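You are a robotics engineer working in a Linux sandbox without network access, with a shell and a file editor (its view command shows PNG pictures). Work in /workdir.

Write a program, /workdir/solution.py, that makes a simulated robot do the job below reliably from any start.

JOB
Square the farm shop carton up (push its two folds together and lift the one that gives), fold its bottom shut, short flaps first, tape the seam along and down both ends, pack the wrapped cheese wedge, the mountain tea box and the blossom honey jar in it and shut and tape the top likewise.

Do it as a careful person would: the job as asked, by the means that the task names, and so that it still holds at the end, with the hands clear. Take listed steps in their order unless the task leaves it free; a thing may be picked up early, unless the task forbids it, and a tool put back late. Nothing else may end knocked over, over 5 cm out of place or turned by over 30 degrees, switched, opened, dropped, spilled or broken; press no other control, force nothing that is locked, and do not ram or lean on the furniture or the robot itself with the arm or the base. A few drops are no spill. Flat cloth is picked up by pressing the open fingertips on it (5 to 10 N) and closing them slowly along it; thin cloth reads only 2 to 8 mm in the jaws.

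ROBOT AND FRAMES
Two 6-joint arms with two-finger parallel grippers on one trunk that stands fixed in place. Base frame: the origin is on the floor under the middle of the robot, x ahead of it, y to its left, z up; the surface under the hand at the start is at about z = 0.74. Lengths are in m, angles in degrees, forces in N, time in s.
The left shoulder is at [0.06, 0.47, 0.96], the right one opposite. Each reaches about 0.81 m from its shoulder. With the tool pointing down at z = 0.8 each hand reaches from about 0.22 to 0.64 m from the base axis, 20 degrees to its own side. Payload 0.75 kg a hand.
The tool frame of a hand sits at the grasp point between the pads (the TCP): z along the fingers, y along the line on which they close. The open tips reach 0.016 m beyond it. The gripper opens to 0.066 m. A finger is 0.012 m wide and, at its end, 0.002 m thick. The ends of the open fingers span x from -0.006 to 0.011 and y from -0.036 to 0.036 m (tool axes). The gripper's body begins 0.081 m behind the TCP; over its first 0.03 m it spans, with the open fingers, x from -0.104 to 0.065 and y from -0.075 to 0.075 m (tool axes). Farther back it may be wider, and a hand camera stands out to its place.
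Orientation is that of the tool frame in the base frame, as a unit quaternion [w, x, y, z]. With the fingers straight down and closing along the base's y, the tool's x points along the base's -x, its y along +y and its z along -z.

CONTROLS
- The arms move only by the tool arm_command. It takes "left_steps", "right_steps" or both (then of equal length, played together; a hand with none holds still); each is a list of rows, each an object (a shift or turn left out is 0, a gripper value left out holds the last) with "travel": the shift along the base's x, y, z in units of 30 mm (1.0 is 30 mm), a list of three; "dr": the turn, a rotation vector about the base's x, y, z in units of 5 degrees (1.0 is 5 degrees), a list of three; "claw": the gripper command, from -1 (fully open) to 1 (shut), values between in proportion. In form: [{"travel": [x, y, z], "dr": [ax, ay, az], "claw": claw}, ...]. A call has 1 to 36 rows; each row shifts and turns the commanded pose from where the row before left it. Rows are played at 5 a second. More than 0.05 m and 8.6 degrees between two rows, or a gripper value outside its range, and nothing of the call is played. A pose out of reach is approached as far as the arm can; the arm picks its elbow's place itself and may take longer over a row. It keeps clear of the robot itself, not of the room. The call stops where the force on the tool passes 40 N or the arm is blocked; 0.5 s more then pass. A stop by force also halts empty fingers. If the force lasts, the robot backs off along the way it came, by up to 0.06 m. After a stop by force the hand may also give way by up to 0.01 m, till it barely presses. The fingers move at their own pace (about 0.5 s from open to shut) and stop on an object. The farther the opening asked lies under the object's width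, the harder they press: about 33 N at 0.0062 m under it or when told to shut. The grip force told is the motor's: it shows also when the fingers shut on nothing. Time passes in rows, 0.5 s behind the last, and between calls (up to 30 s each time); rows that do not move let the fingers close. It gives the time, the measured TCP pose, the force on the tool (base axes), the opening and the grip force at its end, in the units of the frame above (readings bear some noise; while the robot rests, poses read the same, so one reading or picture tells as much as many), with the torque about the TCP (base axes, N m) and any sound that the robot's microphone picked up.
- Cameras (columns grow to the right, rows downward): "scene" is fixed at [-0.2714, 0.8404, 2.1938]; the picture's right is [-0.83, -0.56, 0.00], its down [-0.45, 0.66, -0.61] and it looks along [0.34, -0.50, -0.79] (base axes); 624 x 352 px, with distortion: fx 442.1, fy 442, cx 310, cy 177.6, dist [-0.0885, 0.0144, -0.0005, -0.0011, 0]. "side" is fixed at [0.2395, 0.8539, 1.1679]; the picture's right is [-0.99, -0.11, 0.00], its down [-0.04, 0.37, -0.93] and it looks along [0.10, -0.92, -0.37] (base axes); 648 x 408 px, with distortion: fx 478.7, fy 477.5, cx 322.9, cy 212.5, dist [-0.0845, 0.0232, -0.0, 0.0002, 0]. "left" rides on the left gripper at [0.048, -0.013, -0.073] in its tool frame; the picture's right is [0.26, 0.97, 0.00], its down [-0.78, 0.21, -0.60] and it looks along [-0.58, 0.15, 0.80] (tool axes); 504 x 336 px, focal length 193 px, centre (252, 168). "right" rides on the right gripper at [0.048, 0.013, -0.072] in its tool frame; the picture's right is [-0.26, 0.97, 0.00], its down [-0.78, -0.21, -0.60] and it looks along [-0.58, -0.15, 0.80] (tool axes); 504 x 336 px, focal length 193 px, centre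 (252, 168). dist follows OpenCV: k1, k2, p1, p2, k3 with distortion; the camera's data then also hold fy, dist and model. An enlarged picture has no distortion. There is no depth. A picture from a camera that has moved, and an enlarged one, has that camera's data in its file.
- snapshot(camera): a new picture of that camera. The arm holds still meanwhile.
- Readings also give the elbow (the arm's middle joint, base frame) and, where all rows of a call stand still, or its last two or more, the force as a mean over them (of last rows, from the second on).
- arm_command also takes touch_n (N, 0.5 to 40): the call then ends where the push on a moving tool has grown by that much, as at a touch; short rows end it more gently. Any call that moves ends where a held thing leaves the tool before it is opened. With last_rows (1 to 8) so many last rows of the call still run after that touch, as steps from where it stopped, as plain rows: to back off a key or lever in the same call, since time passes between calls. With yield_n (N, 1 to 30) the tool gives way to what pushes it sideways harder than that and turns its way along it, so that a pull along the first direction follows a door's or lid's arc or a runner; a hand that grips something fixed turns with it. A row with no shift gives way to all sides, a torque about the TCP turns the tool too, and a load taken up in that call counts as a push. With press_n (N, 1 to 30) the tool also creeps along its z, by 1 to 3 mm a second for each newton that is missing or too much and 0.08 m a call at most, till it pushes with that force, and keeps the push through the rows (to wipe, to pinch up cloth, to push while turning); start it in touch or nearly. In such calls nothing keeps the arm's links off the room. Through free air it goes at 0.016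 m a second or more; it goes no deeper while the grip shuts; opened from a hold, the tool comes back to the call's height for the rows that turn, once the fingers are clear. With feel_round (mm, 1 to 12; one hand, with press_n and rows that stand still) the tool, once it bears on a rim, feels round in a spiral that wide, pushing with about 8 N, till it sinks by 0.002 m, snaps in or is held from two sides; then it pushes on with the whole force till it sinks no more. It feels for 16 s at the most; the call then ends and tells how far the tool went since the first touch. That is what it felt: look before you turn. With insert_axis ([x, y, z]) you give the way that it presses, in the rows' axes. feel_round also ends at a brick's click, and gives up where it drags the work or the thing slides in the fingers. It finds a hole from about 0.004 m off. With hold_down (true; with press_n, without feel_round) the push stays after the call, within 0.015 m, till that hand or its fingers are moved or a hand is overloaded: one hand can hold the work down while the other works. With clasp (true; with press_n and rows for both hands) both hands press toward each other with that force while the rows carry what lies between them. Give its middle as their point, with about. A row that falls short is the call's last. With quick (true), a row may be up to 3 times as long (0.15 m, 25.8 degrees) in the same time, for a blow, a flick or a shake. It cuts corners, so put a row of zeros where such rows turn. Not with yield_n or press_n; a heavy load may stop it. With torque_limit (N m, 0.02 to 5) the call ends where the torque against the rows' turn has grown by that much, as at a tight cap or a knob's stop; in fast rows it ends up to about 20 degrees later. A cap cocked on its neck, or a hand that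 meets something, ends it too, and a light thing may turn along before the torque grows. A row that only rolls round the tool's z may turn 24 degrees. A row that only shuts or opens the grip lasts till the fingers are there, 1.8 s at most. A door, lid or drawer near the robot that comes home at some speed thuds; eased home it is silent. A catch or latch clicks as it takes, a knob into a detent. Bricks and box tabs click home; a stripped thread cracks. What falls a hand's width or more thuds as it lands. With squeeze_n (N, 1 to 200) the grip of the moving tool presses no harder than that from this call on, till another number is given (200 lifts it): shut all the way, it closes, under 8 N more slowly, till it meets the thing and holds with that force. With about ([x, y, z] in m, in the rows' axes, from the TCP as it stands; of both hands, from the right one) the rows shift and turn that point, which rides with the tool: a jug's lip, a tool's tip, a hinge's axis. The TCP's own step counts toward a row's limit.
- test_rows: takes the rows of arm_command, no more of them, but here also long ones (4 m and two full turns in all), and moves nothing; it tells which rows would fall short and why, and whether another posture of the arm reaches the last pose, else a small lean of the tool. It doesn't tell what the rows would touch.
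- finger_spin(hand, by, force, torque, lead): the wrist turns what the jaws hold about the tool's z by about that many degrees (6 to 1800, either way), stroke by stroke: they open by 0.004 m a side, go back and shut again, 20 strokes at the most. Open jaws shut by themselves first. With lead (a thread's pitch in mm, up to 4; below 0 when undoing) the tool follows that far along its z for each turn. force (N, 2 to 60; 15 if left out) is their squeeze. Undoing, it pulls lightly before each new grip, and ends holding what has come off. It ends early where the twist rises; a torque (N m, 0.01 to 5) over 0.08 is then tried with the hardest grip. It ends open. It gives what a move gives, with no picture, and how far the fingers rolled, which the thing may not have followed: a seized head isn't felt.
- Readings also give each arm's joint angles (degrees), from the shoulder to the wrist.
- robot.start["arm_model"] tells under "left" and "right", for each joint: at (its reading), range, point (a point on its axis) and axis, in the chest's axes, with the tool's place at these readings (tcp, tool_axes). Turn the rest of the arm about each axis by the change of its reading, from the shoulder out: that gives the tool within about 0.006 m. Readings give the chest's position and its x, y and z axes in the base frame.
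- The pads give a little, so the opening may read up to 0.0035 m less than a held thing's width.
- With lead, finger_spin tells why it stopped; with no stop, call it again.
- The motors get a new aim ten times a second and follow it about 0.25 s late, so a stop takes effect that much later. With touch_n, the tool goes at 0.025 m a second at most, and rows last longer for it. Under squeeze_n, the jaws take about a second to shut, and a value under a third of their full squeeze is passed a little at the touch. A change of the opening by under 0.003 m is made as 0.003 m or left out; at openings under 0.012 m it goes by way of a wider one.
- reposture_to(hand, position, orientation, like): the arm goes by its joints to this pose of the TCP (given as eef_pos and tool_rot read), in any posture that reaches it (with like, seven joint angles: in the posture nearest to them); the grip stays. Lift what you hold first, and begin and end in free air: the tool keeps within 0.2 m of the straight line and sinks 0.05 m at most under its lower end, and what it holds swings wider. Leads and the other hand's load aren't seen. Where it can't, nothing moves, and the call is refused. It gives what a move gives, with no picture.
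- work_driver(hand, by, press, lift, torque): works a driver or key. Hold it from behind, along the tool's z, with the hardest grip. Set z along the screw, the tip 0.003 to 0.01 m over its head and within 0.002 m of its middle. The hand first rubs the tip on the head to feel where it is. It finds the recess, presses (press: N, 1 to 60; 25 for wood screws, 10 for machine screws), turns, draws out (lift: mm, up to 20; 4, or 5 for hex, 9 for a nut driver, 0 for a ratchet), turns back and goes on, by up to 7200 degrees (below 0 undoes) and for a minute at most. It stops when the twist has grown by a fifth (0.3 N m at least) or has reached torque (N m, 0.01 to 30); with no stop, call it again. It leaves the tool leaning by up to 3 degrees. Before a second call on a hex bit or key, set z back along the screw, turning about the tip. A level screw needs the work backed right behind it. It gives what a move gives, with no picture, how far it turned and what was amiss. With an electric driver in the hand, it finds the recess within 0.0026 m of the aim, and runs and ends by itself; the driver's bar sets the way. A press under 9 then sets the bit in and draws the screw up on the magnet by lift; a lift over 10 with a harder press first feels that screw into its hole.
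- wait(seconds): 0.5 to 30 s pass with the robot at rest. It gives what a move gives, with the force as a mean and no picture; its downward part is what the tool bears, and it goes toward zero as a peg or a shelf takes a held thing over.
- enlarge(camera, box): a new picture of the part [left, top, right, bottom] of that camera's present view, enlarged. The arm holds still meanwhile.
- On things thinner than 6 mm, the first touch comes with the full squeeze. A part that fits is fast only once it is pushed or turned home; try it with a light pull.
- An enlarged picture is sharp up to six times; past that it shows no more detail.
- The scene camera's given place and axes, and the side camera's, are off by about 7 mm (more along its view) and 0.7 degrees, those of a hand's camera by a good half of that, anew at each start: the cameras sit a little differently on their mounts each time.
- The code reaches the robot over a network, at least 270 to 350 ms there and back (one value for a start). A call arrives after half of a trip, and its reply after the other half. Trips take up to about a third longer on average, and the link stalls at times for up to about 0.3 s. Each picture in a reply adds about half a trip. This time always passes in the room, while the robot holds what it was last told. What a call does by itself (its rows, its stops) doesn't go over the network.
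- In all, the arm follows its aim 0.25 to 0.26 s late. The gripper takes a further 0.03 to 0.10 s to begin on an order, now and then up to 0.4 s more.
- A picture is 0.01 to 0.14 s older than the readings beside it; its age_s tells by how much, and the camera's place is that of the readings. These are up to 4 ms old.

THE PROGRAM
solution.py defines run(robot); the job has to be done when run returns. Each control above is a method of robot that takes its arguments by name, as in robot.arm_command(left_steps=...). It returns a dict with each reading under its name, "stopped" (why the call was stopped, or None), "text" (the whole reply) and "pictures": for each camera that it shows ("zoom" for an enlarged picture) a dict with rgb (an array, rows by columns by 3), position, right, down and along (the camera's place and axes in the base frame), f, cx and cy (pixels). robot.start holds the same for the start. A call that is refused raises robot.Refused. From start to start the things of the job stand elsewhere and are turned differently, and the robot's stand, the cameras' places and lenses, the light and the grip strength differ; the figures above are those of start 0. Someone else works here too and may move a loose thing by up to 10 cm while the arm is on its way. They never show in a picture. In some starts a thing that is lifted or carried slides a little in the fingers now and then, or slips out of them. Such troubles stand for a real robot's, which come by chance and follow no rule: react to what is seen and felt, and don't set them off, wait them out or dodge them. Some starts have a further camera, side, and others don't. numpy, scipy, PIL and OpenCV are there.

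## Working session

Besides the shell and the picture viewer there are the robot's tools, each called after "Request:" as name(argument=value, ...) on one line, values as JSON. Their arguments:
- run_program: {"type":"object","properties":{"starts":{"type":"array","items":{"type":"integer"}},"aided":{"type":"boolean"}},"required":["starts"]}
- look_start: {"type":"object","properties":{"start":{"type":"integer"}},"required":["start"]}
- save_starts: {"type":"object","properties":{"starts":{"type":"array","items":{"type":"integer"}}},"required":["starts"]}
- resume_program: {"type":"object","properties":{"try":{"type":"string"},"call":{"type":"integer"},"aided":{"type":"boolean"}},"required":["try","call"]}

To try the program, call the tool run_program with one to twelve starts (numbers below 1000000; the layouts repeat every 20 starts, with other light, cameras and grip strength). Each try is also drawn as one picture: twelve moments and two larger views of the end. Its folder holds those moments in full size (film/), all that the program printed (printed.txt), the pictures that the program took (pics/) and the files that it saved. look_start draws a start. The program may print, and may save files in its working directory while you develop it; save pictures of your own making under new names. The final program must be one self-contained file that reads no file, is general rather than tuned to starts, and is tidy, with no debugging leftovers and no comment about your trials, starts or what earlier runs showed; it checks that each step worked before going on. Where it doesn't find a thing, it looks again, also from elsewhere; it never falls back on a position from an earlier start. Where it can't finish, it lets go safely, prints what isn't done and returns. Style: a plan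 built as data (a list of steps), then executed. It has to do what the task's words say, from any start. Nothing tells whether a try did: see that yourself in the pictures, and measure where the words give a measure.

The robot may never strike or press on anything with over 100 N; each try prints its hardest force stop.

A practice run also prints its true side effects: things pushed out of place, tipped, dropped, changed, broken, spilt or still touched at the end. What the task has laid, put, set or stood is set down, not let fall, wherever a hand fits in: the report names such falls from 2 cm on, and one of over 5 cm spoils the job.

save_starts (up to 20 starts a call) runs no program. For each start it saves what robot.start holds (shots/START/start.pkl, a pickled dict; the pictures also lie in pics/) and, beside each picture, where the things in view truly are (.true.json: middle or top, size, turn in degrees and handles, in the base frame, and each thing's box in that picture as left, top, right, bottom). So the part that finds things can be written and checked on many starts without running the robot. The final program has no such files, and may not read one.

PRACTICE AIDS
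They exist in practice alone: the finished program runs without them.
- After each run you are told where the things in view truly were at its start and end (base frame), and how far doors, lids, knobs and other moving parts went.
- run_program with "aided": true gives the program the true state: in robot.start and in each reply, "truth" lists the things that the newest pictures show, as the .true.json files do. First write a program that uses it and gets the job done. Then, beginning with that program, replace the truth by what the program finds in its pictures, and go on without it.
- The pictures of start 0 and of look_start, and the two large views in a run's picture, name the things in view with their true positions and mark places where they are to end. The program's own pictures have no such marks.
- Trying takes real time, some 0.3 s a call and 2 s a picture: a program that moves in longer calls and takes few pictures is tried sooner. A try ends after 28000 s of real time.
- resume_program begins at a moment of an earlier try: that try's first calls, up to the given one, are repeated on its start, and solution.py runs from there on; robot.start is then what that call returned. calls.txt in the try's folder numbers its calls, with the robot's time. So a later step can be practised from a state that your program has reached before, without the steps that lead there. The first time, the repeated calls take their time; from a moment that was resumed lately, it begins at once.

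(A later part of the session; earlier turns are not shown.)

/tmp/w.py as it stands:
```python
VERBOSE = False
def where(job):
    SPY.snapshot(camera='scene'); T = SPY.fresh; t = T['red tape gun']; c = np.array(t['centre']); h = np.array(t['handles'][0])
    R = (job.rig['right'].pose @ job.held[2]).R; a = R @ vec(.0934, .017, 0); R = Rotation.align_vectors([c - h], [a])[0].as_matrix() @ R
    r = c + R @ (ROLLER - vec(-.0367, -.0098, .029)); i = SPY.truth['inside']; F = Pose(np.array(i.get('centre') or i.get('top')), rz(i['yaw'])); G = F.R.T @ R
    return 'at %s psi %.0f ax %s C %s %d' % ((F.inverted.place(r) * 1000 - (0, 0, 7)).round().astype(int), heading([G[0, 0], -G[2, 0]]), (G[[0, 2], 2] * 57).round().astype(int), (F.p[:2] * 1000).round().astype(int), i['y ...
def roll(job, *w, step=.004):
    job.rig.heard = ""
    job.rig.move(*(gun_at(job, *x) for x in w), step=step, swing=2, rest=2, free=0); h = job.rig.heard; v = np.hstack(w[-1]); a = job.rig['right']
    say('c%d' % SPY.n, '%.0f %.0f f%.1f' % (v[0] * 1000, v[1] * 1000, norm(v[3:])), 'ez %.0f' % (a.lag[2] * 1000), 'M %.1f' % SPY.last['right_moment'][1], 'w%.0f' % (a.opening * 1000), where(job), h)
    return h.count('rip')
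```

```bash
cd /workdir; cat src/d1_find.py; cat src/d2_goods.py
```

```text
# ---------------------------------------------------------------------------------------------
# Steps: finding the things
# ---------------------------------------------------------------------------------------------

@dataclass
class Held:
    """A thing in a hand."""
    side: str
    thing: Thing
    pose: Pose                  # in the tool frame
    taken_from: np.ndarray      # its place on the table


class Job:
    """What the steps share: the arms, and what has been seen of the things."""

    def __init__(self, robot):
        self.rig = Rig(robot)
        self.places = {}        # of the things that lie on the table
        self.held = None
        self.carton = None      # the squared carton's middle, with x along its seam and z up
        self.corner = None      # the angle between its walls
        self.flaps = None       # the angles of its upper flaps
        self.gun_home = None    # the place where the tape gun is to be put back
        self.gun_grip = None    # the grip in which it was taken
        self.nudge = None       # what feeling and listening have added to the roller's aim


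LOOKOUTS = {
    FLAT_CARTON: [(0.36, -0.22), (0.42, -0.1), (0.38, -0.4)],
    GUN: [(0.38, -0.52), (0.33, -0.68), (0.52, -0.55), (0.35, -0.35)],
    **dict.fromkeys(GOODS, [(0.4, 0.17), (0.42, 0), (0.33, 0.3), (0.54, 0.2), (0.3, 0.06), (0.55, 0)])}
ALOFT = 1.01                    # a hand above this height is clear of all that is on the table


def look_at(rig, side, spot, distance=0.44, floor=ALOFT):
    """A hand's view of a spot on the table."""
    poses = viewpoints(rig[side], vec(spot[0], spot[1], TABLE), (distance, distance + 0.06), floor)
    if not poses:
        raise Failed(f"the {side} hand has no view of the table there")
    rig.travel({side: nearest(side, poses)}, above=floor)
    return rig.look(side)


def find(job, *things):
    """Looks from one lookout after another till it has seen where the things are."""
    missing = list(things)
    side = "left" if things[0] in GOODS else "right"
    for spot in LOOKOUTS[things[0]]:
        view = look_at(job.rig, side, spot)
        for thing in list(missing):
            place = search([view], thing)
            if place is not None and side == "right":
                place = search([look_at(job.rig, side, place, 0.34, 0.93), view], thing)
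            if place is not None:
                job.places[thing] = place
                missing.remove(thing)
        if not missing:
            return
    raise Failed("not found: the " + " and the ".join(thing.name for thing in missing))


def calibrate_arms(job):
    """Views the flat carton in many postures; how it seems to shift tells each arm's errors."""
    rig = job.rig
    rig.travel(PARK, above=ALOFT)
    for spot in LOOKOUTS[FLAT_CARTON]:
        guesses = likely_places([look_at(rig, "right", spot)], FLAT_CARTON)
        if not guesses:
            continue
        views, target = [], vec(max(guesses[0][0], 0.35), guesses[0][1], TABLE)
        for side in ("right", "left"):
            for pose in most_varied(rig[side], viewpoints(rig[side], target, (0.3, 0.38, 0.46, 0.54), 0.9), 9):
                rig.travel({side: pose})
                views.append(rig.look(side))
            rig.travel({side: PARK[side]})
        fit = calibrate(rig, views, max(guesses, key=lambda g: covered(views, FLAT_CARTON.shape(g)).sum()))
        if fit.support > 0.7:
            job.places[FLAT_CARTON] = fit.values[:3]
            return
    raise Failed("the flat carton was not seen well enough")


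def watch(rig, sides=SIDES):
    """Lifts the hands to where their cameras overlook the carton, and returns their views."""
    rig.travel({side: looking_at(rig[side], vec(0.37, -0.03, 0.86), 0.42, -70 * SIDES[side], 33, -60 * SIDES[side])
                for side in sides}, above=ALOFT)
    return [rig.look(side) for side in sides]


def fit_carton(views, shape, guesses, spread):
    """The carton's values from the best of some guesses, or from near them if it has been moved."""
    def best_fit(starts):
        return max((fit_outline(views, shape, start, spread, (20, 10, 5, 3)) for start in starts),
                   key=lambda fit: fit.support)

    fit = best_fit(guesses)
    if fit.support < 0.7:
        shifts = block(np.arange(-3, 4) * 0.035, np.arange(-3, 4) * 0.035, (-20, 0, 20))
        fit = best_fit([fit.values] + [max((np.r_[guess[:3] + shift, guess[3:]] for shift in shifts),
                                           key=lambda start: covered(views, shape(start)).sum())
                                       for guess in guesses])
    if fit.support < 0.5:
        raise Failed("the carton does not look as it should")
    return fit.values


def measure_carton(job, flaps=None, sides=SIDES):
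    """Renews the standing carton's pose, its corner's angle and its upper flaps' angles; returns
    the views that they were taken from."""
    height = job.carton.p[2]

    def shape(values):
        frame = Pose(vec(values[0], values[1], height), rz(values[2]))
        return carton_parts(frame, values[3], values[4:], 90 * (height < BOTTOM_UP))

    guess = np.r_[job.carton.p[:2], heading(job.carton.R[:, 0]), 90, job.flaps if flaps is None else flaps]
    views = watch(job.rig, sides)
    x, y, yaw, job.corner, *job.flaps = fit_carton(views, shape, [guess], (0.03, 0.03, 10, 3, 10, 10, 10, 10))
    job.carton = Pose(vec(x, y, height), rz(yaw))
    return views


# ---------------------------------------------------------------------------------------------
# Steps: picking things up and making room
# ---------------------------------------------------------------------------------------------

SHELF = [(0.575, 0.255), (0.255, 0.2), (0.575, 0.16), (0.565, 0.08)]    # where the goods wait
RELAYS = block((0.4, 0.47, 0.33), (0.05, -0.03, 0.12), [0])[:, :2]      # both hands reach these
ROOM_NEEDED = [(0.22, 0.505, -0.5, 0.135), (0.3, 0.505, 0.135, 0.5)]    # x and y ranges, for the hands
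PACKING_LEAN = 15
LEANS = (PACKING_LEAN, 0, 25, -15, 35, 45)
CARRYING = 0.85                                                         # goods pass over each other


def grips(thing, leans):
    """The poses in which a hand can hold a thing, in the thing's frame."""
    return [Pose(thing.grip, leaning(yaw, lean, yaw), WIDE) for lean in leans for yaw in thing.grip_turns]


def hover(pose):
    return pose.back(0.1) + Z * 0.025


def is_clear(job, thing, points, margin):
    """Whether points keep off the robot's platform and off all things but one."""
    low, high = PLATFORM.min(0), PLATFORM.max(0)
    return not (((low < points) & (points < high)).all(1).any()
                or any(other.touches(place, points, margin)
                       for other, place in job.places.items() if other is not thing))


def can_hold(job, side, thing, place, grip):
    pose = table_frame(place) @ grip
    points = np.r_[pose.place(HAND_POINTS), pose.back(0.025).place(HAND_POINTS)]
    return (reachable(side, pose, hover(pose)) and lowest(pose) > TABLE + 0.002
            and is_clear(job, thing, points, 0.006))


def packing_grip(job, thing, place):
    options = [grip for grip in grips(thing, [PACKING_LEAN]) if can_hold(job, "left", thing, place, grip)]
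    return min(options, key=lambda grip: abs(inverse("left", table_frame(place) @ grip)[5]), default=None)


def out_of_the_way(thing, place, slack=0.0):
    x, y, _ = thing.footprint(place).T
    return not any(((x0 + slack < x) & (x < x1 - slack) & (y0 < y) & (y < y1 - slack)).any()
                   for x0, x1, y0, y1 in ROOM_NEEDED)


def way_to_move(job, side, thing, place):
    """A grip on a thing, and a free place to take it to: on the shelf with the left hand, or to
    where the left hand reaches with the right one. None if there is none."""
    held = [grip for grip in grips(thing, LEANS) if can_hold(job, side, thing, place, grip)]
    for spot, grip, yaw in itertools.product(SHELF if side == "left" else RELAYS, held, range(0, 360, 30)):
        goal = np.r_[spot, yaw]
        if ((side == "right" or out_of_the_way(thing, goal)) and is_clear(job, thing, thing.footprint(goal), 0.028)
                and can_hold(job, side, thing, goal, grip) and packing_grip(job, thing, goal)):
            return grip, goal
    return None


def pick_up(job, side, thing, grip, squeeze, above):
    """Closes a hand on a thing, looking twice on the way. Returns False, with the thing's place
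    renewed, if it was not where it was thought to be or is not between the fingers."""
    rig, arm = job.rig, job.rig[side]
    rig.travel({side: hover(table_frame(job.places[thing]) @ grip)}, above=above)
    for distance in (0.06, 0.03):
        known, seen = table_frame(job.places[thing]), search([rig.look(side)], thing, job.places[thing])
        if seen is None:
            find(job, thing)
            return False
        job.places[thing] = seen
        pose = table_frame(seen) @ grip
        if norm(pose.p - (known @ grip).p) > 0.025 or abs(turn_of(pose.R @ (known @ grip).R.T)[2]) > 15:
            return False
        rig.move({side: pose.back(distance)}, rest=2)
    if rig.move({side: pose}, step=0.01, rest=2, free=0, must=False) and norm(arm.lag) < 0.009:
        if abs(rig.grip(side, 0, squeeze) - thing.grip_width) < 0.009:
            job.held = Held(side, thing, grip.inverted, job.places.pop(thing))
            return True
        rig.grip(side, WIDE)
    rig.move({side: hover(pose)})
    find(job, thing)
    return False


def let_go(job):
    job.rig.grip(job.held.side, WIDE)
    job.rig[job.held.side].load, job.held = (0.0, TIP), None


def measure_held(job):
    """Renews a held thing's pose in the hand from that hand's own view, as it may have slid."""
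    held = job.held
    view, parts = job.rig.look(held.side), [("red", HANDLE)] if held.thing is GUN else held.thing.parts
    view.known[:] = True                # it lies in front of the fingers

    def pose(droop, x, y, z):
        return Pose(vec(x, y, z), ry(-droop)) @ held.pose

    def shape(values):
        return [(colour, (view.tool @ pose(*values)).place(corners)) for colour, corners in parts]

    fit = max((fit_outline([view], shape, (droop, 0, 0, 0), (5, 0.01, 0.0015, 0.005), (30, 15, 7, 3))
               for droop in (0, -8, 8)), key=lambda fit: fit.matched.sum())
    if fit.support < 0.3:
        raise Failed(f"the {held.thing.name} is not in the hand as it should be")
    droop, x, _, z = fit.values
    held.pose = pose(droop, x, 0, z if held.thing is GUN else np.clip(z / 2, -0.002, 0.008))


def lift_good(job, side, thing, grip, above):
    if not pick_up(job, side, thing, grip, 15, above):
        return False
    arm = job.rig[side]
    pose, arm.load = arm.aim.but(opening=None), (0.15, np.zeros(3))
    job.rig.move({side: pose + Z * 0.025}, {side: hover(pose)}, step=0.02, free=0)
    return True


def set_down(job, goal, above):
    """Sets the held one of the goods on the table, and looks where it has come to stand."""
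    rig, held = job.rig, job.held
    side, thing = held.side, held.thing
    rig.travel({side: hover(table_frame(goal) @ held.pose.inverted)}, above=above)
    measure_held(job)
    pose = table_frame(goal) @ held.pose.inverted
    rig.move({side: pose + Z * 0.025}, rest=1)
    rig.move({side: pose}, step=0.007, rest=2, free=0)
    let_go(job)
    rig.move({side: pose.back(0.04)}, {side: hover(pose)}, rest=1)
    seen = search([rig.look(side)], thing, goal)
    if seen is None:
        find(job, thing)
    else:
        job.places[thing] = seen


def move_good(job, side, thing, grip, goal):
    if lift_good(job, side, thing, grip, CARRYING):
        set_down(job, goal, CARRYING)


def slide_box(job, thing):
    """Draws a box that no hand can grip to where one can, with the fingertips on its top."""
    rig, place = job.rig, job.places[thing]
    top = vec(place[0], place[1], TABLE + thing.room[2])
    for tilt, side in itertools.product((25, 35, 45, 55), SIDES):
        toward = heading(top - SHOULDER[side])
        touch = tips_at(top, leaning(toward, tilt, toward), vec(0.008, 0, 0.016), opening=0.015)
        if not reachable(side, touch, touch + Z * 0.04):
            continue
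        for length, way in itertools.product((0.05, 0.08, 0.11), range(90, 271, 30)):
            shift = length * vec(cos(way), sin(way), 0)
            if (all(is_clear(job, thing, thing.footprint(place + shift * k / 4), 0.005) for k in range(1, 5))
                    and reachable(side, touch + shift)
                    and all(any(way_to_move(job, hand, thing, place + shift * k) for hand in SIDES) for k in (0.8, 1))):
                rig.travel({side: touch + Z * 0.04}, above=CARRYING)
                pressed = (touch + Z * -0.003).but(push=Z * -5)
                rig.move({side: touch + Z * 0.008}, {side: pressed}, {side: pressed + shift},
                         {side: touch + shift + Z * 0.05}, step=0.008, free=0)
                rig.travel({side: PARK[side]}, above=CARRYING)
                find(job, thing)
                return True
    return False


def make_room(job):
    """Sets the goods aside, where they are out of the way and the left hand can fetch them."""
    find(job, *GOODS)
    for _ in range(12):
        waiting = [thing for thing in GOODS if not (out_of_the_way(thing, job.places[thing], 0.012)
                                                    and packing_grip(job, thing, job.places[thing]))]
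        if not waiting:
            return
        ways = ((side, thing, way_to_move(job, side, thing, job.places[thing]))
                for side in SIDES for thing in waiting)
        side, thing, way = next((entry for entry in ways if entry[2]), (None, None, None))
        if not way:
            job.rig.travel(PARK, above=CARRYING)
            if not any(slide_box(job, thing) for thing in waiting if thing is not JAR):
                raise Failed("no hand can get at the " + waiting[0].name)
        elif side == "right":
            job.rig.travel({"left": PARK["left"]}, above=CARRYING)
            move_good(job, side, thing, *way)
            job.rig.travel({side: PARK[side]}, above=CARRYING)
        else:
            move_good(job, side, thing, *way)
    raise Failed("the goods could not be set aside")
```

```bash
cd /workdir; cat src/z_dev.py | head -140; cat x/w.py
```

```text
# ======== development hook ========
import pickle, time, traceback
np.set_printoptions(precision=3, suppress=True, linewidth=200)
LOG = open('log.txt', 'w')
def say(*a): print(*a, file=LOG, flush=True)
class Spy:
    def __init__(s, rb, n):
        s.rb = rb; s.n = n; s.start = rb.start; s.Refused = rb.Refused; s.truth = {}; s.fresh = {}; s.last = rb.start; s.note(rb.start)
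    def note(s, r):
        s.fresh = {t['name'].replace('farm shop carton ', ''): t for t in r.get('truth') or []}; s.truth.update(s.fresh)
    def __getattr__(s, k):
        def f(**kw):
            r = getattr(s.rb, k)(**kw); s.n += 1; s.last = r
            if k in ('snapshot', 'enlarge'): s.note(r)
            t = {a: b for a, b in r.items() if not a.startswith(('left_', 'right_', 'chest', 'pictures', 'text', 'truth', 'clock', 'stopped')) and 'joints allow' not in a}
            if 'heard' in r.get('text', '') and 'heard' not in t: t['heard*'] = r['text'].partition('heard')[2][:60]
            if r.get('stopped') or (t and k not in ('snapshot', 'enlarge')): say('   c%d TEXT' % s.n, r.get('stopped'), str(t)[:260])
            return r
        return f
SPY = None; VIEWS = []; TAG = ['']; VERBOSE = globals().get('VERBOSE', True)
_move = Rig.move
def _logged_move(self, *ways, **k):
    try: return _move(self, *ways, **k)
    finally:
        if VERBOSE:
            for side in {s for w in ways for s in w}:
                a = self[side]; say(' c%d' % SPY.n, side[0], a.pose.p, 'e', (a.lag * 1000).round(1), turn_of(a.pose.R @ a.aim.R.T).round(1), 'F', np.round(SPY.last.get(side + '_wrist_force', 0)).astype(int), *(('M', np.round(SPY.last.get(side + '_moment', 0), 1)) if a.load[0] > .2 else ()), 'w', a.opening, 'q', a.joints.round().astype(int))
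Rig.move = _logged_move
_look = Rig.look
def _logged_look(self, side):
    v = _look(self, side); pic = SPY.last['pictures'][side]; a = self[side]
    rec = dict(n=SPY.n, tag=TAG[0], side=side, pic={k: x for k, x in pic.items() if k != 'rgb'}, png=cv2.imencode('.png', pic['rgb'])[1].tobytes(), truth=SPY.fresh, camera=(a.camera.p, a.camera.R), errors=a.errors.copy(), joints=a.joints, opening=a.opening)
    with open('views.pkl', 'ab') as f: pickle.dump(rec, f)
    return v
Rig.look = _logged_look
import copy
THINGS = {t.name: t for t in (CHEESE, TEA, JAR, GUN, FLAT_CARTON)}
def freeze(o):
    if isinstance(o, Thing): return ('@T', o.name)
    if isinstance(o, Pose): return ('@P', o.p.tolist(), o.R.tolist(), o.opening, np.asarray(o.push).tolist())
    if isinstance(o, np.ndarray): return ('@A', o.tolist())
    if isinstance(o, np.generic): return o.item()
    if isinstance(o, (Job, Rig, Arm, Held)): return ('@O', type(o).__name__, freeze({k: v for k, v in o.__dict__.items() if k != 'robot'}))
    if isinstance(o, dict): return {freeze(k): freeze(v) for k, v in o.items()}
    if isinstance(o, (list, tuple)): return type(o)(freeze(v) for v in o)
    return o
def thaw(o):
    if isinstance(o, tuple) and o and isinstance(o[0], str) and o[0][:1] == '@':
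        if o[0] == '@T': return THINGS[o[1]]
        if o[0] == '@P': return Pose(np.array(o[1]), np.array(o[2]), o[3], np.array(o[4]))
        if o[0] == '@A': return np.array(o[1])
        x = object.__new__(globals()[o[1]]); x.__dict__.update(thaw(o[2])); return x
    if isinstance(o, dict): return {thaw(k): thaw(v) for k, v in o.items()}
    if isinstance(o, (list, tuple)): return type(o)(thaw(v) for v in o)
    return o
def true_carton(T, raw=False):
    if not any(k.endswith('wall') and 'now' in t for k, t in T.items()): return None
    th = [180 - t['now'] if k == 'back wall' else t['now'] for k, t in T.items() if k.endswith('wall') and 'now' in t][0]
    e = vec(-cos(th), sin(th), 0); m = vec(sin(th), cos(th), 0)
    W = {'front': -.075 * e - .0015 * Y, 'back': .075 * e + .0015 * Y, 'left': .11 * X + .0015 * m, 'right': -.11 * X - .0015 * m}; P = []; Q = []
    for k, t in T.items():
        w = k.split()
        if w[0] not in W: continue
        if w[1] == 'wall': P.append(W[w[0]]); Q.append(t['centre'])
        else: P.append(W[w[0]] + Z * (.051 if w[0] in ('front', 'back') else .047) * (1 if w[1] == 'top' else -1)); Q.append(t['pivot'])
    if len(P) < 3: return None
    P = np.array(P); Q = np.array(Q); R = Rotation.align_vectors(Q - Q.mean(0), P - P.mean(0))[0].as_matrix(); c = Q.mean(0) - R @ P.mean(0)
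    if raw: return c, R
    return '%s hd %.1f Zz %.2f th %.0f ' % (c, wrap(heading(R[:, 0]), 180), R[2, 2], th) + ' '.join('%s=%.0f' % (''.join(w[0] for w in n.split()), t['now']) for n, t in sorted(T.items()) if n.endswith('flap') and abs(t['now']) > 1.5)
def _wrap(name, after):
    f = globals()[name]
    def g(*a, **k):
        r = f(*a, **k); after(r, *a, **k); return r
    globals()[name] = g
def _watched(r, *a, **k):
    T = {}
    for v in r: T.update(v.truth)
    say('   TRUE c%d' % SPY.n, true_carton(T))
def _searched(r, views, thing, *a):
    t = [v for k, v in views[0].truth.items() if k.endswith(thing.name)]
    say('   search c%d' % SPY.n, thing.name, r, 'true', t and (t[0]['centre'], t[0]['yaw'], t[0].get('tilt')))
def _held(r, job):
    h = job.held; g = h.pose; a = job.rig[h.side]; fit = max(FITS[-3:], key=lambda f: f.matched.sum()); t = [v for k, v in SPY.fresh.items() if k.endswith(h.thing.name)]; G = a.pose @ g
    mid = vec(-.0367, -.0098, .029) if h.thing is GUN else Z * h.thing.room[2] / 2
    say('   HELD c%d' % SPY.n, h.thing.name, (fit.values * (1, 1000, 1000, 1000)).round(), 'sup %.2f' % fit.support, 'err mm', t and ((G.place(mid) - t[0]['centre']) * 1000).round())
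FITS = []
_wrap('watch', _watched); _wrap('search', _searched); _wrap('measure_held', _held)
_wrap('overlap', lambda r, *a: say('   overlap %.2f' % r) if __import__('sys')._getframe(3).f_code.co_name == 'pack' else 0)
_wrap('bare_spots', lambda r, job, side, spots, n: say('   bare', n, r))
_wrap('fit_outline', lambda r, *a, **k: FITS.append(r))
_wrap('fit_carton', lambda r, *a: say('   carton', r, 'support', [round(float(f.support), 2) for f in FITS if f.values is r]))
_wrap('calibrate', lambda r, rig, *a: say('   cal', r.values[:3], 'support %.2f' % r.support, (r.matched / (r.in_sight + 10)).round(1), '\n    ', rig['left'].errors[:6].round(1), rig['right'].errors[:6].round(1)))
_wrap('roll', lambda r, job, *w, **k: say('   roll', [np.round(np.hstack(x), 3).tolist() for x in w[-1:]], job.rig.heard))
_look2 = Rig.look
def _look3(self, side):
    v = _look2(self, side); v.truth = SPY.fresh; return v
Rig.look = _look3
class Stop(BaseException): pass
_run = run; _Job = Job; _print = print
def run(robot):
    global SPY
    first, last = 0, globals().get('LAST', 99); hist = {}
    if 'RESUME' in globals():
        first, n, state = RESUME; SPY = Spy(robot, n); job = thaw(state); job.rig.robot = SPY; job.__dict__.setdefault('nudge', np.zeros(3))
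    else: SPY = Spy(robot, 0); job = Job(SPY)
    skip = [first]
    def logged(k, step, action):
        def f(job):
            if k < skip[0]: return
            skip[0] = 0
            if k not in hist: hist[k] = (SPY.n, freeze(job)); pickle.dump(hist, open('state.pkl', 'wb'))
            if k > last: raise Stop
            say('== %d %s (call %d)' % (k, step.name, SPY.n)); TAG[0] = k
            try: action(job)
            except Failed as e:
                say('   FAILED c%d' % SPY.n, e, [f.name + ':%d' % f.lineno for f in traceback.extract_tb(e.__traceback__)][1:4])
                if globals().get('HALT'): raise Stop
                raise
        return f
    for k, step in enumerate(PLAN): step.action = logged(k, step, step.action)
    try:
        _Job.__init__ = lambda self, r: self.__dict__.update(job.__dict__)
        _run(SPY)
    except Stop: pass
    except Exception as e: say(traceback.format_exc()); print('CRASH', repr(e))
    print('calls', SPY.n)
CAMS = {}
def zoom(point, half, tag, cam='scene'):
    if cam not in CAMS: CAMS[cam] = SPY.snapshot(camera=cam)['pictures'][cam]
    p = CAMS[cam]; d = np.asarray(point) - p['position']; z = d @ p['along']; u = p['cx'] + p['f'] * (d @ p['right']) / z; v = p['cy'] + p['f'] * (d @ p['down']) / z; r = p['f'] * half / z
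    h, w = p['rgb'].shape[:2]
    im = SPY.enlarge(camera=cam, box=[int(max(u - r * 1.3, 0)), int(max(v - r, 0)), int(min(u + r * 1.3, w)), int(min(v + r, h))])['pictures']['zoom']['rgb']
    cv2.imwrite('z%03d_%s.png' % (SPY.n, tag), im[:, :, ::-1])
def where(job):
    SPY.snapshot(camera='scene'); T = SPY.fresh; t = T['red tape gun']; c = np.array(t['centre']); h = np.array(t['handles'][0])
    R = (job.rig['right'].pose @ job.held.pose).R; a = R @ vec(.0934, .017, 0); R = Rotation.align_vectors([c - h], [a])[0].as_matrix() @ R
    u = (c - h) / norm(c - h); R = min((turn(u * k) @ R for k in range(-25, 26)), key=lambda Q: abs(np.degrees(np.arccos(Q[2, 2])) - t['tilt']) + .1 * norm(turn_of(Q @ R.T)))
    r = c + R @ (ROLLER - vec(-.0367, -.0098, .029)); k = true_carton(T, True)
    if k is None: return '?'
    F = Pose(k[0], rz(wrap(heading(k[1][:, 0]), 180))); G = F.R.T @ R
    return 'at %s psi %.0f ax %s dC %s' % ((F.inverted.place(r) * 1000 - (0, 0, 52.5)).round().astype(int), heading([G[0, 0], -G[2, 0]]), (G[[0, 2], 2] * 57).round().astype(int), ((F.p - job.carton.p) @ F.R * 1000)[:2].round().astype(int))
def roll(job, *w, step=.004):
    global VERBOSE
    job.rig.heard = ""; VERBOSE = False
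    job.rig.move(*(gun_at(job, *x) for x in w), step=step, swing=2, rest=2, free=0); VERBOSE = True; h = job.rig.heard; v = np.hstack(w[-1]); a = job.rig['right']
    if len(v) > 3 or job.rig.heard: say('c%d' % SPY.n, '%.0f %.0f %.0f f%.1f' % (v[0] * 1000, job.nudge[1] * 1000, v[1] * 1000, norm(v[3:])), 'e', (a.lag @ job.carton.R * 1000).round().astype(int), 'M %.1f' % SPY.last['right_moment'][1], 'w%.0f' % (a.opening * 1000), where(job) if globals().get('WHERE', 1) else '', h)
    return h.count('rip')
```

```bash
cd /workdir; cat src/a_geom.py; cat st.sh tp.sh lg.sh; ls runs | tail -8
```

```text
"""Squares, tapes, packs and closes the farm shop carton with a two-armed robot.

The robot calibrates its arms on the flat carton, finds every thing by fitting a model's outline
to the pictures of its hand cameras, and works through PLAN, checking each step as it goes.
Lengths are in metres, angles in degrees, forces in newtons.
"""
import itertools
from dataclasses import dataclass, field, replace
from functools import partial

import cv2
import numpy as np
from scipy.ndimage import binary_fill_holes, map_coordinates
from scipy.optimize import least_squares
from scipy.spatial import ConvexHull
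from scipy.spatial.transform import Rotation


class Failed(Exception):
    """A step could not be done, or its check showed that it had not worked."""


# ---------------------------------------------------------------------------------------------
# Geometry
# ---------------------------------------------------------------------------------------------

X, Y, Z = np.eye(3)
DOWN = np.diag([-1.0, 1.0, -1.0])       # fingers straight down, closing along y
TABLE = 0.74
SIDES = {"left": 1, "right": -1}


def vec(*values):
    return np.array(values, float)


def sin(angle):
    return np.sin(np.radians(angle))


def cos(angle):
    return np.cos(np.radians(angle))


def norm(v):
    return float(np.linalg.norm(v))


def wrap(angle, period=360):
    return (angle + period / 2) % period - period / 2


def heading(v):
    return float(np.degrees(np.arctan2(v[1], v[0])))


def rx(angle):
    c, s = cos(angle), sin(angle)
    return np.array([[1, 0, 0], [0, c, -s], [0, s, c]])


def ry(angle):
    c, s = cos(angle), sin(angle)
    return np.array([[c, 0, s], [0, 1, 0], [-s, 0, c]])


def rz(angle):
    c, s = cos(angle), sin(angle)
    return np.array([[c, -s, 0], [s, c, 0], [0, 0, 1]])


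def turn(rotation_vector):
    return cv2.Rodrigues(np.radians(np.asarray(rotation_vector, float)))[0]


def turn_of(matrix):
    return np.degrees(Rotation.from_matrix(matrix).as_rotvec())


def leaning(toward, tilt, yaw):
    """A hand turned by yaw whose fingers lean from the vertical by tilt, toward a heading."""
    return turn(tilt * vec(sin(toward), -cos(toward), 0)) @ rz(yaw) @ DOWN


def block(xs, ys, zs):
    return np.array(list(itertools.product(xs, ys, zs)), float)


def rounded(xs, ys, zs, radius):
    """A block with rounded edges."""
    ball = block((-1, 0, 1), (-1, 0, 1), (-1, 0, 1))
    ball = ball[ball.any(1)]
    cores = block(*((low + radius, high - radius) for low, high in (xs, ys, zs)))
    points = (cores[:, None] + radius * ball / np.linalg.norm(ball, axis=1, keepdims=True)).reshape(-1, 3)
    return points[ConvexHull(points).vertices]


def drum(x, y, radius, zs, corners=24):
    angles = np.arange(corners) * 360 / corners
    return np.array([[x + radius * cos(a), y + radius * sin(a), z] for z in zs for a in angles])


@dataclass(frozen=True)
class Pose:
    """A pose of a tool; as a waypoint it may also set the opening and a force to push with."""
    p: np.ndarray
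    R: np.ndarray
    opening: float = None
    push: np.ndarray = field(default_factory=lambda: np.zeros(3))

    def __add__(self, shift):
        return replace(self, p=self.p + shift)

    def __matmul__(self, inner):
        return replace(inner, p=self.place(inner.p), R=self.R @ inner.R)

    def but(self, **changes):
        return replace(self, **changes)

    def place(self, points):
        return np.asarray(points) @ self.R.T + self.p

    def back(self, distance):
        return self + self.R[:, 2] * -distance

    @property
    def inverted(self):
        return Pose(-self.p @ self.R, self.R.T)


# ---------------------------------------------------------------------------------------------
# The arms' kinematics and the shape of a hand
# ---------------------------------------------------------------------------------------------

SHOULDER = {"left": vec(0.06, 0.47, 0.96), "right": vec(0.06, -0.47, 0.96)}
JOINT_SIGN = {"left": vec(-1, 1, 1, -1, 1, -1), "right": np.ones(6)}
UPPER_ARM, FOREARM, HAND = vec(0.0596, 0, 0.3), 0.3, 0.1997
EASY_RANGE = vec((-120, 120), (-40, 66), (28, 146), (-160, 160), (13, 112), (-162, 162))
STRETCH = 0.6                           # the farthest that a wrist gets from its shoulder
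WIDE = 0.066
TIP = vec(0.0025, 0, 0.016)             # midway between the two fingertips
HAND_POINTS = np.concatenate([
    block([-0.003, 0.008], [-0.035, 0.035], [0.016]),                   # fingertips
    block([-0.012, 0.016], [-0.044, 0.044], [-0.006]),
    block([-0.024, 0.024], [-0.059, 0, 0.059], [-0.04]),                # knuckles
    block([-0.03, 0.03], [-0.076, -0.038, 0, 0.038, 0.076], [-0.078]),  # rail
    block([-0.115, -0.07], [-0.022, 0.022], [-0.1, -0.143]),            # camera bracket
    block([-0.035, 0.035], [-0.035, 0.035], [-0.14, -0.2])])            # wrist


def chain(side, q):
    """The tool's pose, and a point on each joint's axis with that axis, for joint angles q."""
    base = rz(q[0])
    upper = base @ ry(q[1])
    fore = upper @ ry(q[2] - 90)
    rolled = fore @ rx(q[3])
    hand = rolled @ ry(q[4])
    shoulder = SHOULDER[side]
    elbow = shoulder + upper @ UPPER_ARM
    wrist = elbow + fore[:, 0] * FOREARM
    pose = Pose(wrist + hand[:, 0] * HAND, hand @ rx(q[5]) @ ry(90))
    points = np.array([shoulder, shoulder, elbow, wrist, wrist, wrist])
    return pose, points, np.array([Z, base[:, 1], base[:, 1], fore[:, 0], rolled[:, 1], hand[:, 0]])


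def forward(side, q):
    return chain(side, q)[0]


def inverse(side, pose):
    """The joint angles for a pose, with the elbow up and the wrist bent down; None if too far."""
    w = pose.p - pose.R[:, 2] * HAND - SHOULDER[side]
    out, upper = np.hypot(w[0], w[1]), norm(UPPER_ARM)
    spread = (upper ** 2 + w @ w - FOREARM ** 2) / (2 * upper * norm(w))
    if spread > 1:
        return None
    slant = np.degrees(np.arctan2(out, w[2]) - np.arccos(spread))
    q1, q2 = heading(w), slant - heading(UPPER_ARM[[2, 0]])
    pitch = heading([out - upper * sin(slant), upper * cos(slant) - w[2]])
    m = (rz(q1) @ ry(pitch)).T @ pose.R @ ry(-90)
    q5 = np.degrees(np.arccos(np.clip(m[0, 0], -1, 1)))
    return vec(q1, q2, pitch + 90 - q2, heading([-m[2, 0], m[1, 0]]), q5, heading([m[0, 2], m[0, 1]]))


def reachable(side, *poses):
    """Whether the arm takes these poses with room to spare in every joint."""
    joints = [inverse(side, pose) for pose in poses]
    return all(q is not None and (q > EASY_RANGE[:, 0]).all() and (q < EASY_RANGE[:, 1]).all()
               for q in joints)


def tips_at(point, R, spot=TIP, **more):
    """The pose that puts a spot of the hand, by default between the fingertips, on a point."""
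    return Pose(np.asarray(point, float) - R @ spot, R, **more)


def lowest(pose):
    return pose.place(HAND_POINTS)[:, 2].min()


def raised(side, pose, height):
    """The pose lifted till no part of the hand is below a height, and drawn in to stay in reach."""
    pose = pose + Z * max(0, height - lowest(pose))
    outward = (pose.back(HAND).p - SHOULDER[side]) * (1, 1, 0)
    rise = pose.back(HAND).p[2] - SHOULDER[side][2]
    return pose + outward * min(0, np.sqrt(max(STRETCH ** 2 - rise ** 2, 0)) / norm(outward) - 1)


#!/bin/bash
for d in runs/$1_*; do echo "$(basename $d): $(grep '^==' $d/log.txt | tail -1)"; grep -h "FAILED\|Error\|TEXT [^N]\|thud" $d/log.txt | cut -c1-${W:-190}; done
#!/bin/bash
# tp.sh RUN_start FROM TO : log without move lines
W=${W:-130} ./lg.sh $1 ${2:-7} ${3:-30} "TEXT None\|search\|^ c[0-9]* [lr] " 
#!/bin/bash
# lg.sh RUN_start STEP_FROM [STEP_TO] [grep -v pattern]
f=$(ls -d runs/$1)/log.txt; awk -v a=$2 -v b=${3:-$2} '/^== /{k=$2} k>=a&&k<=b' $f | grep -v "${4:-^zzzz}" | grep -v '^  File\|^    [a-z]\|^Trace\|^ *[~^]' | sed 's/  */ /g; s/\[ /[/g; s/ \]/]/g; s/\b0\././g; s/ dC .*\]//; s/: rip/R/' | cut -c1-${W:-200}
077_start10
077_start14
077_start3
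078_start14
079_start0
079_start10
079_start14
079_start3
```

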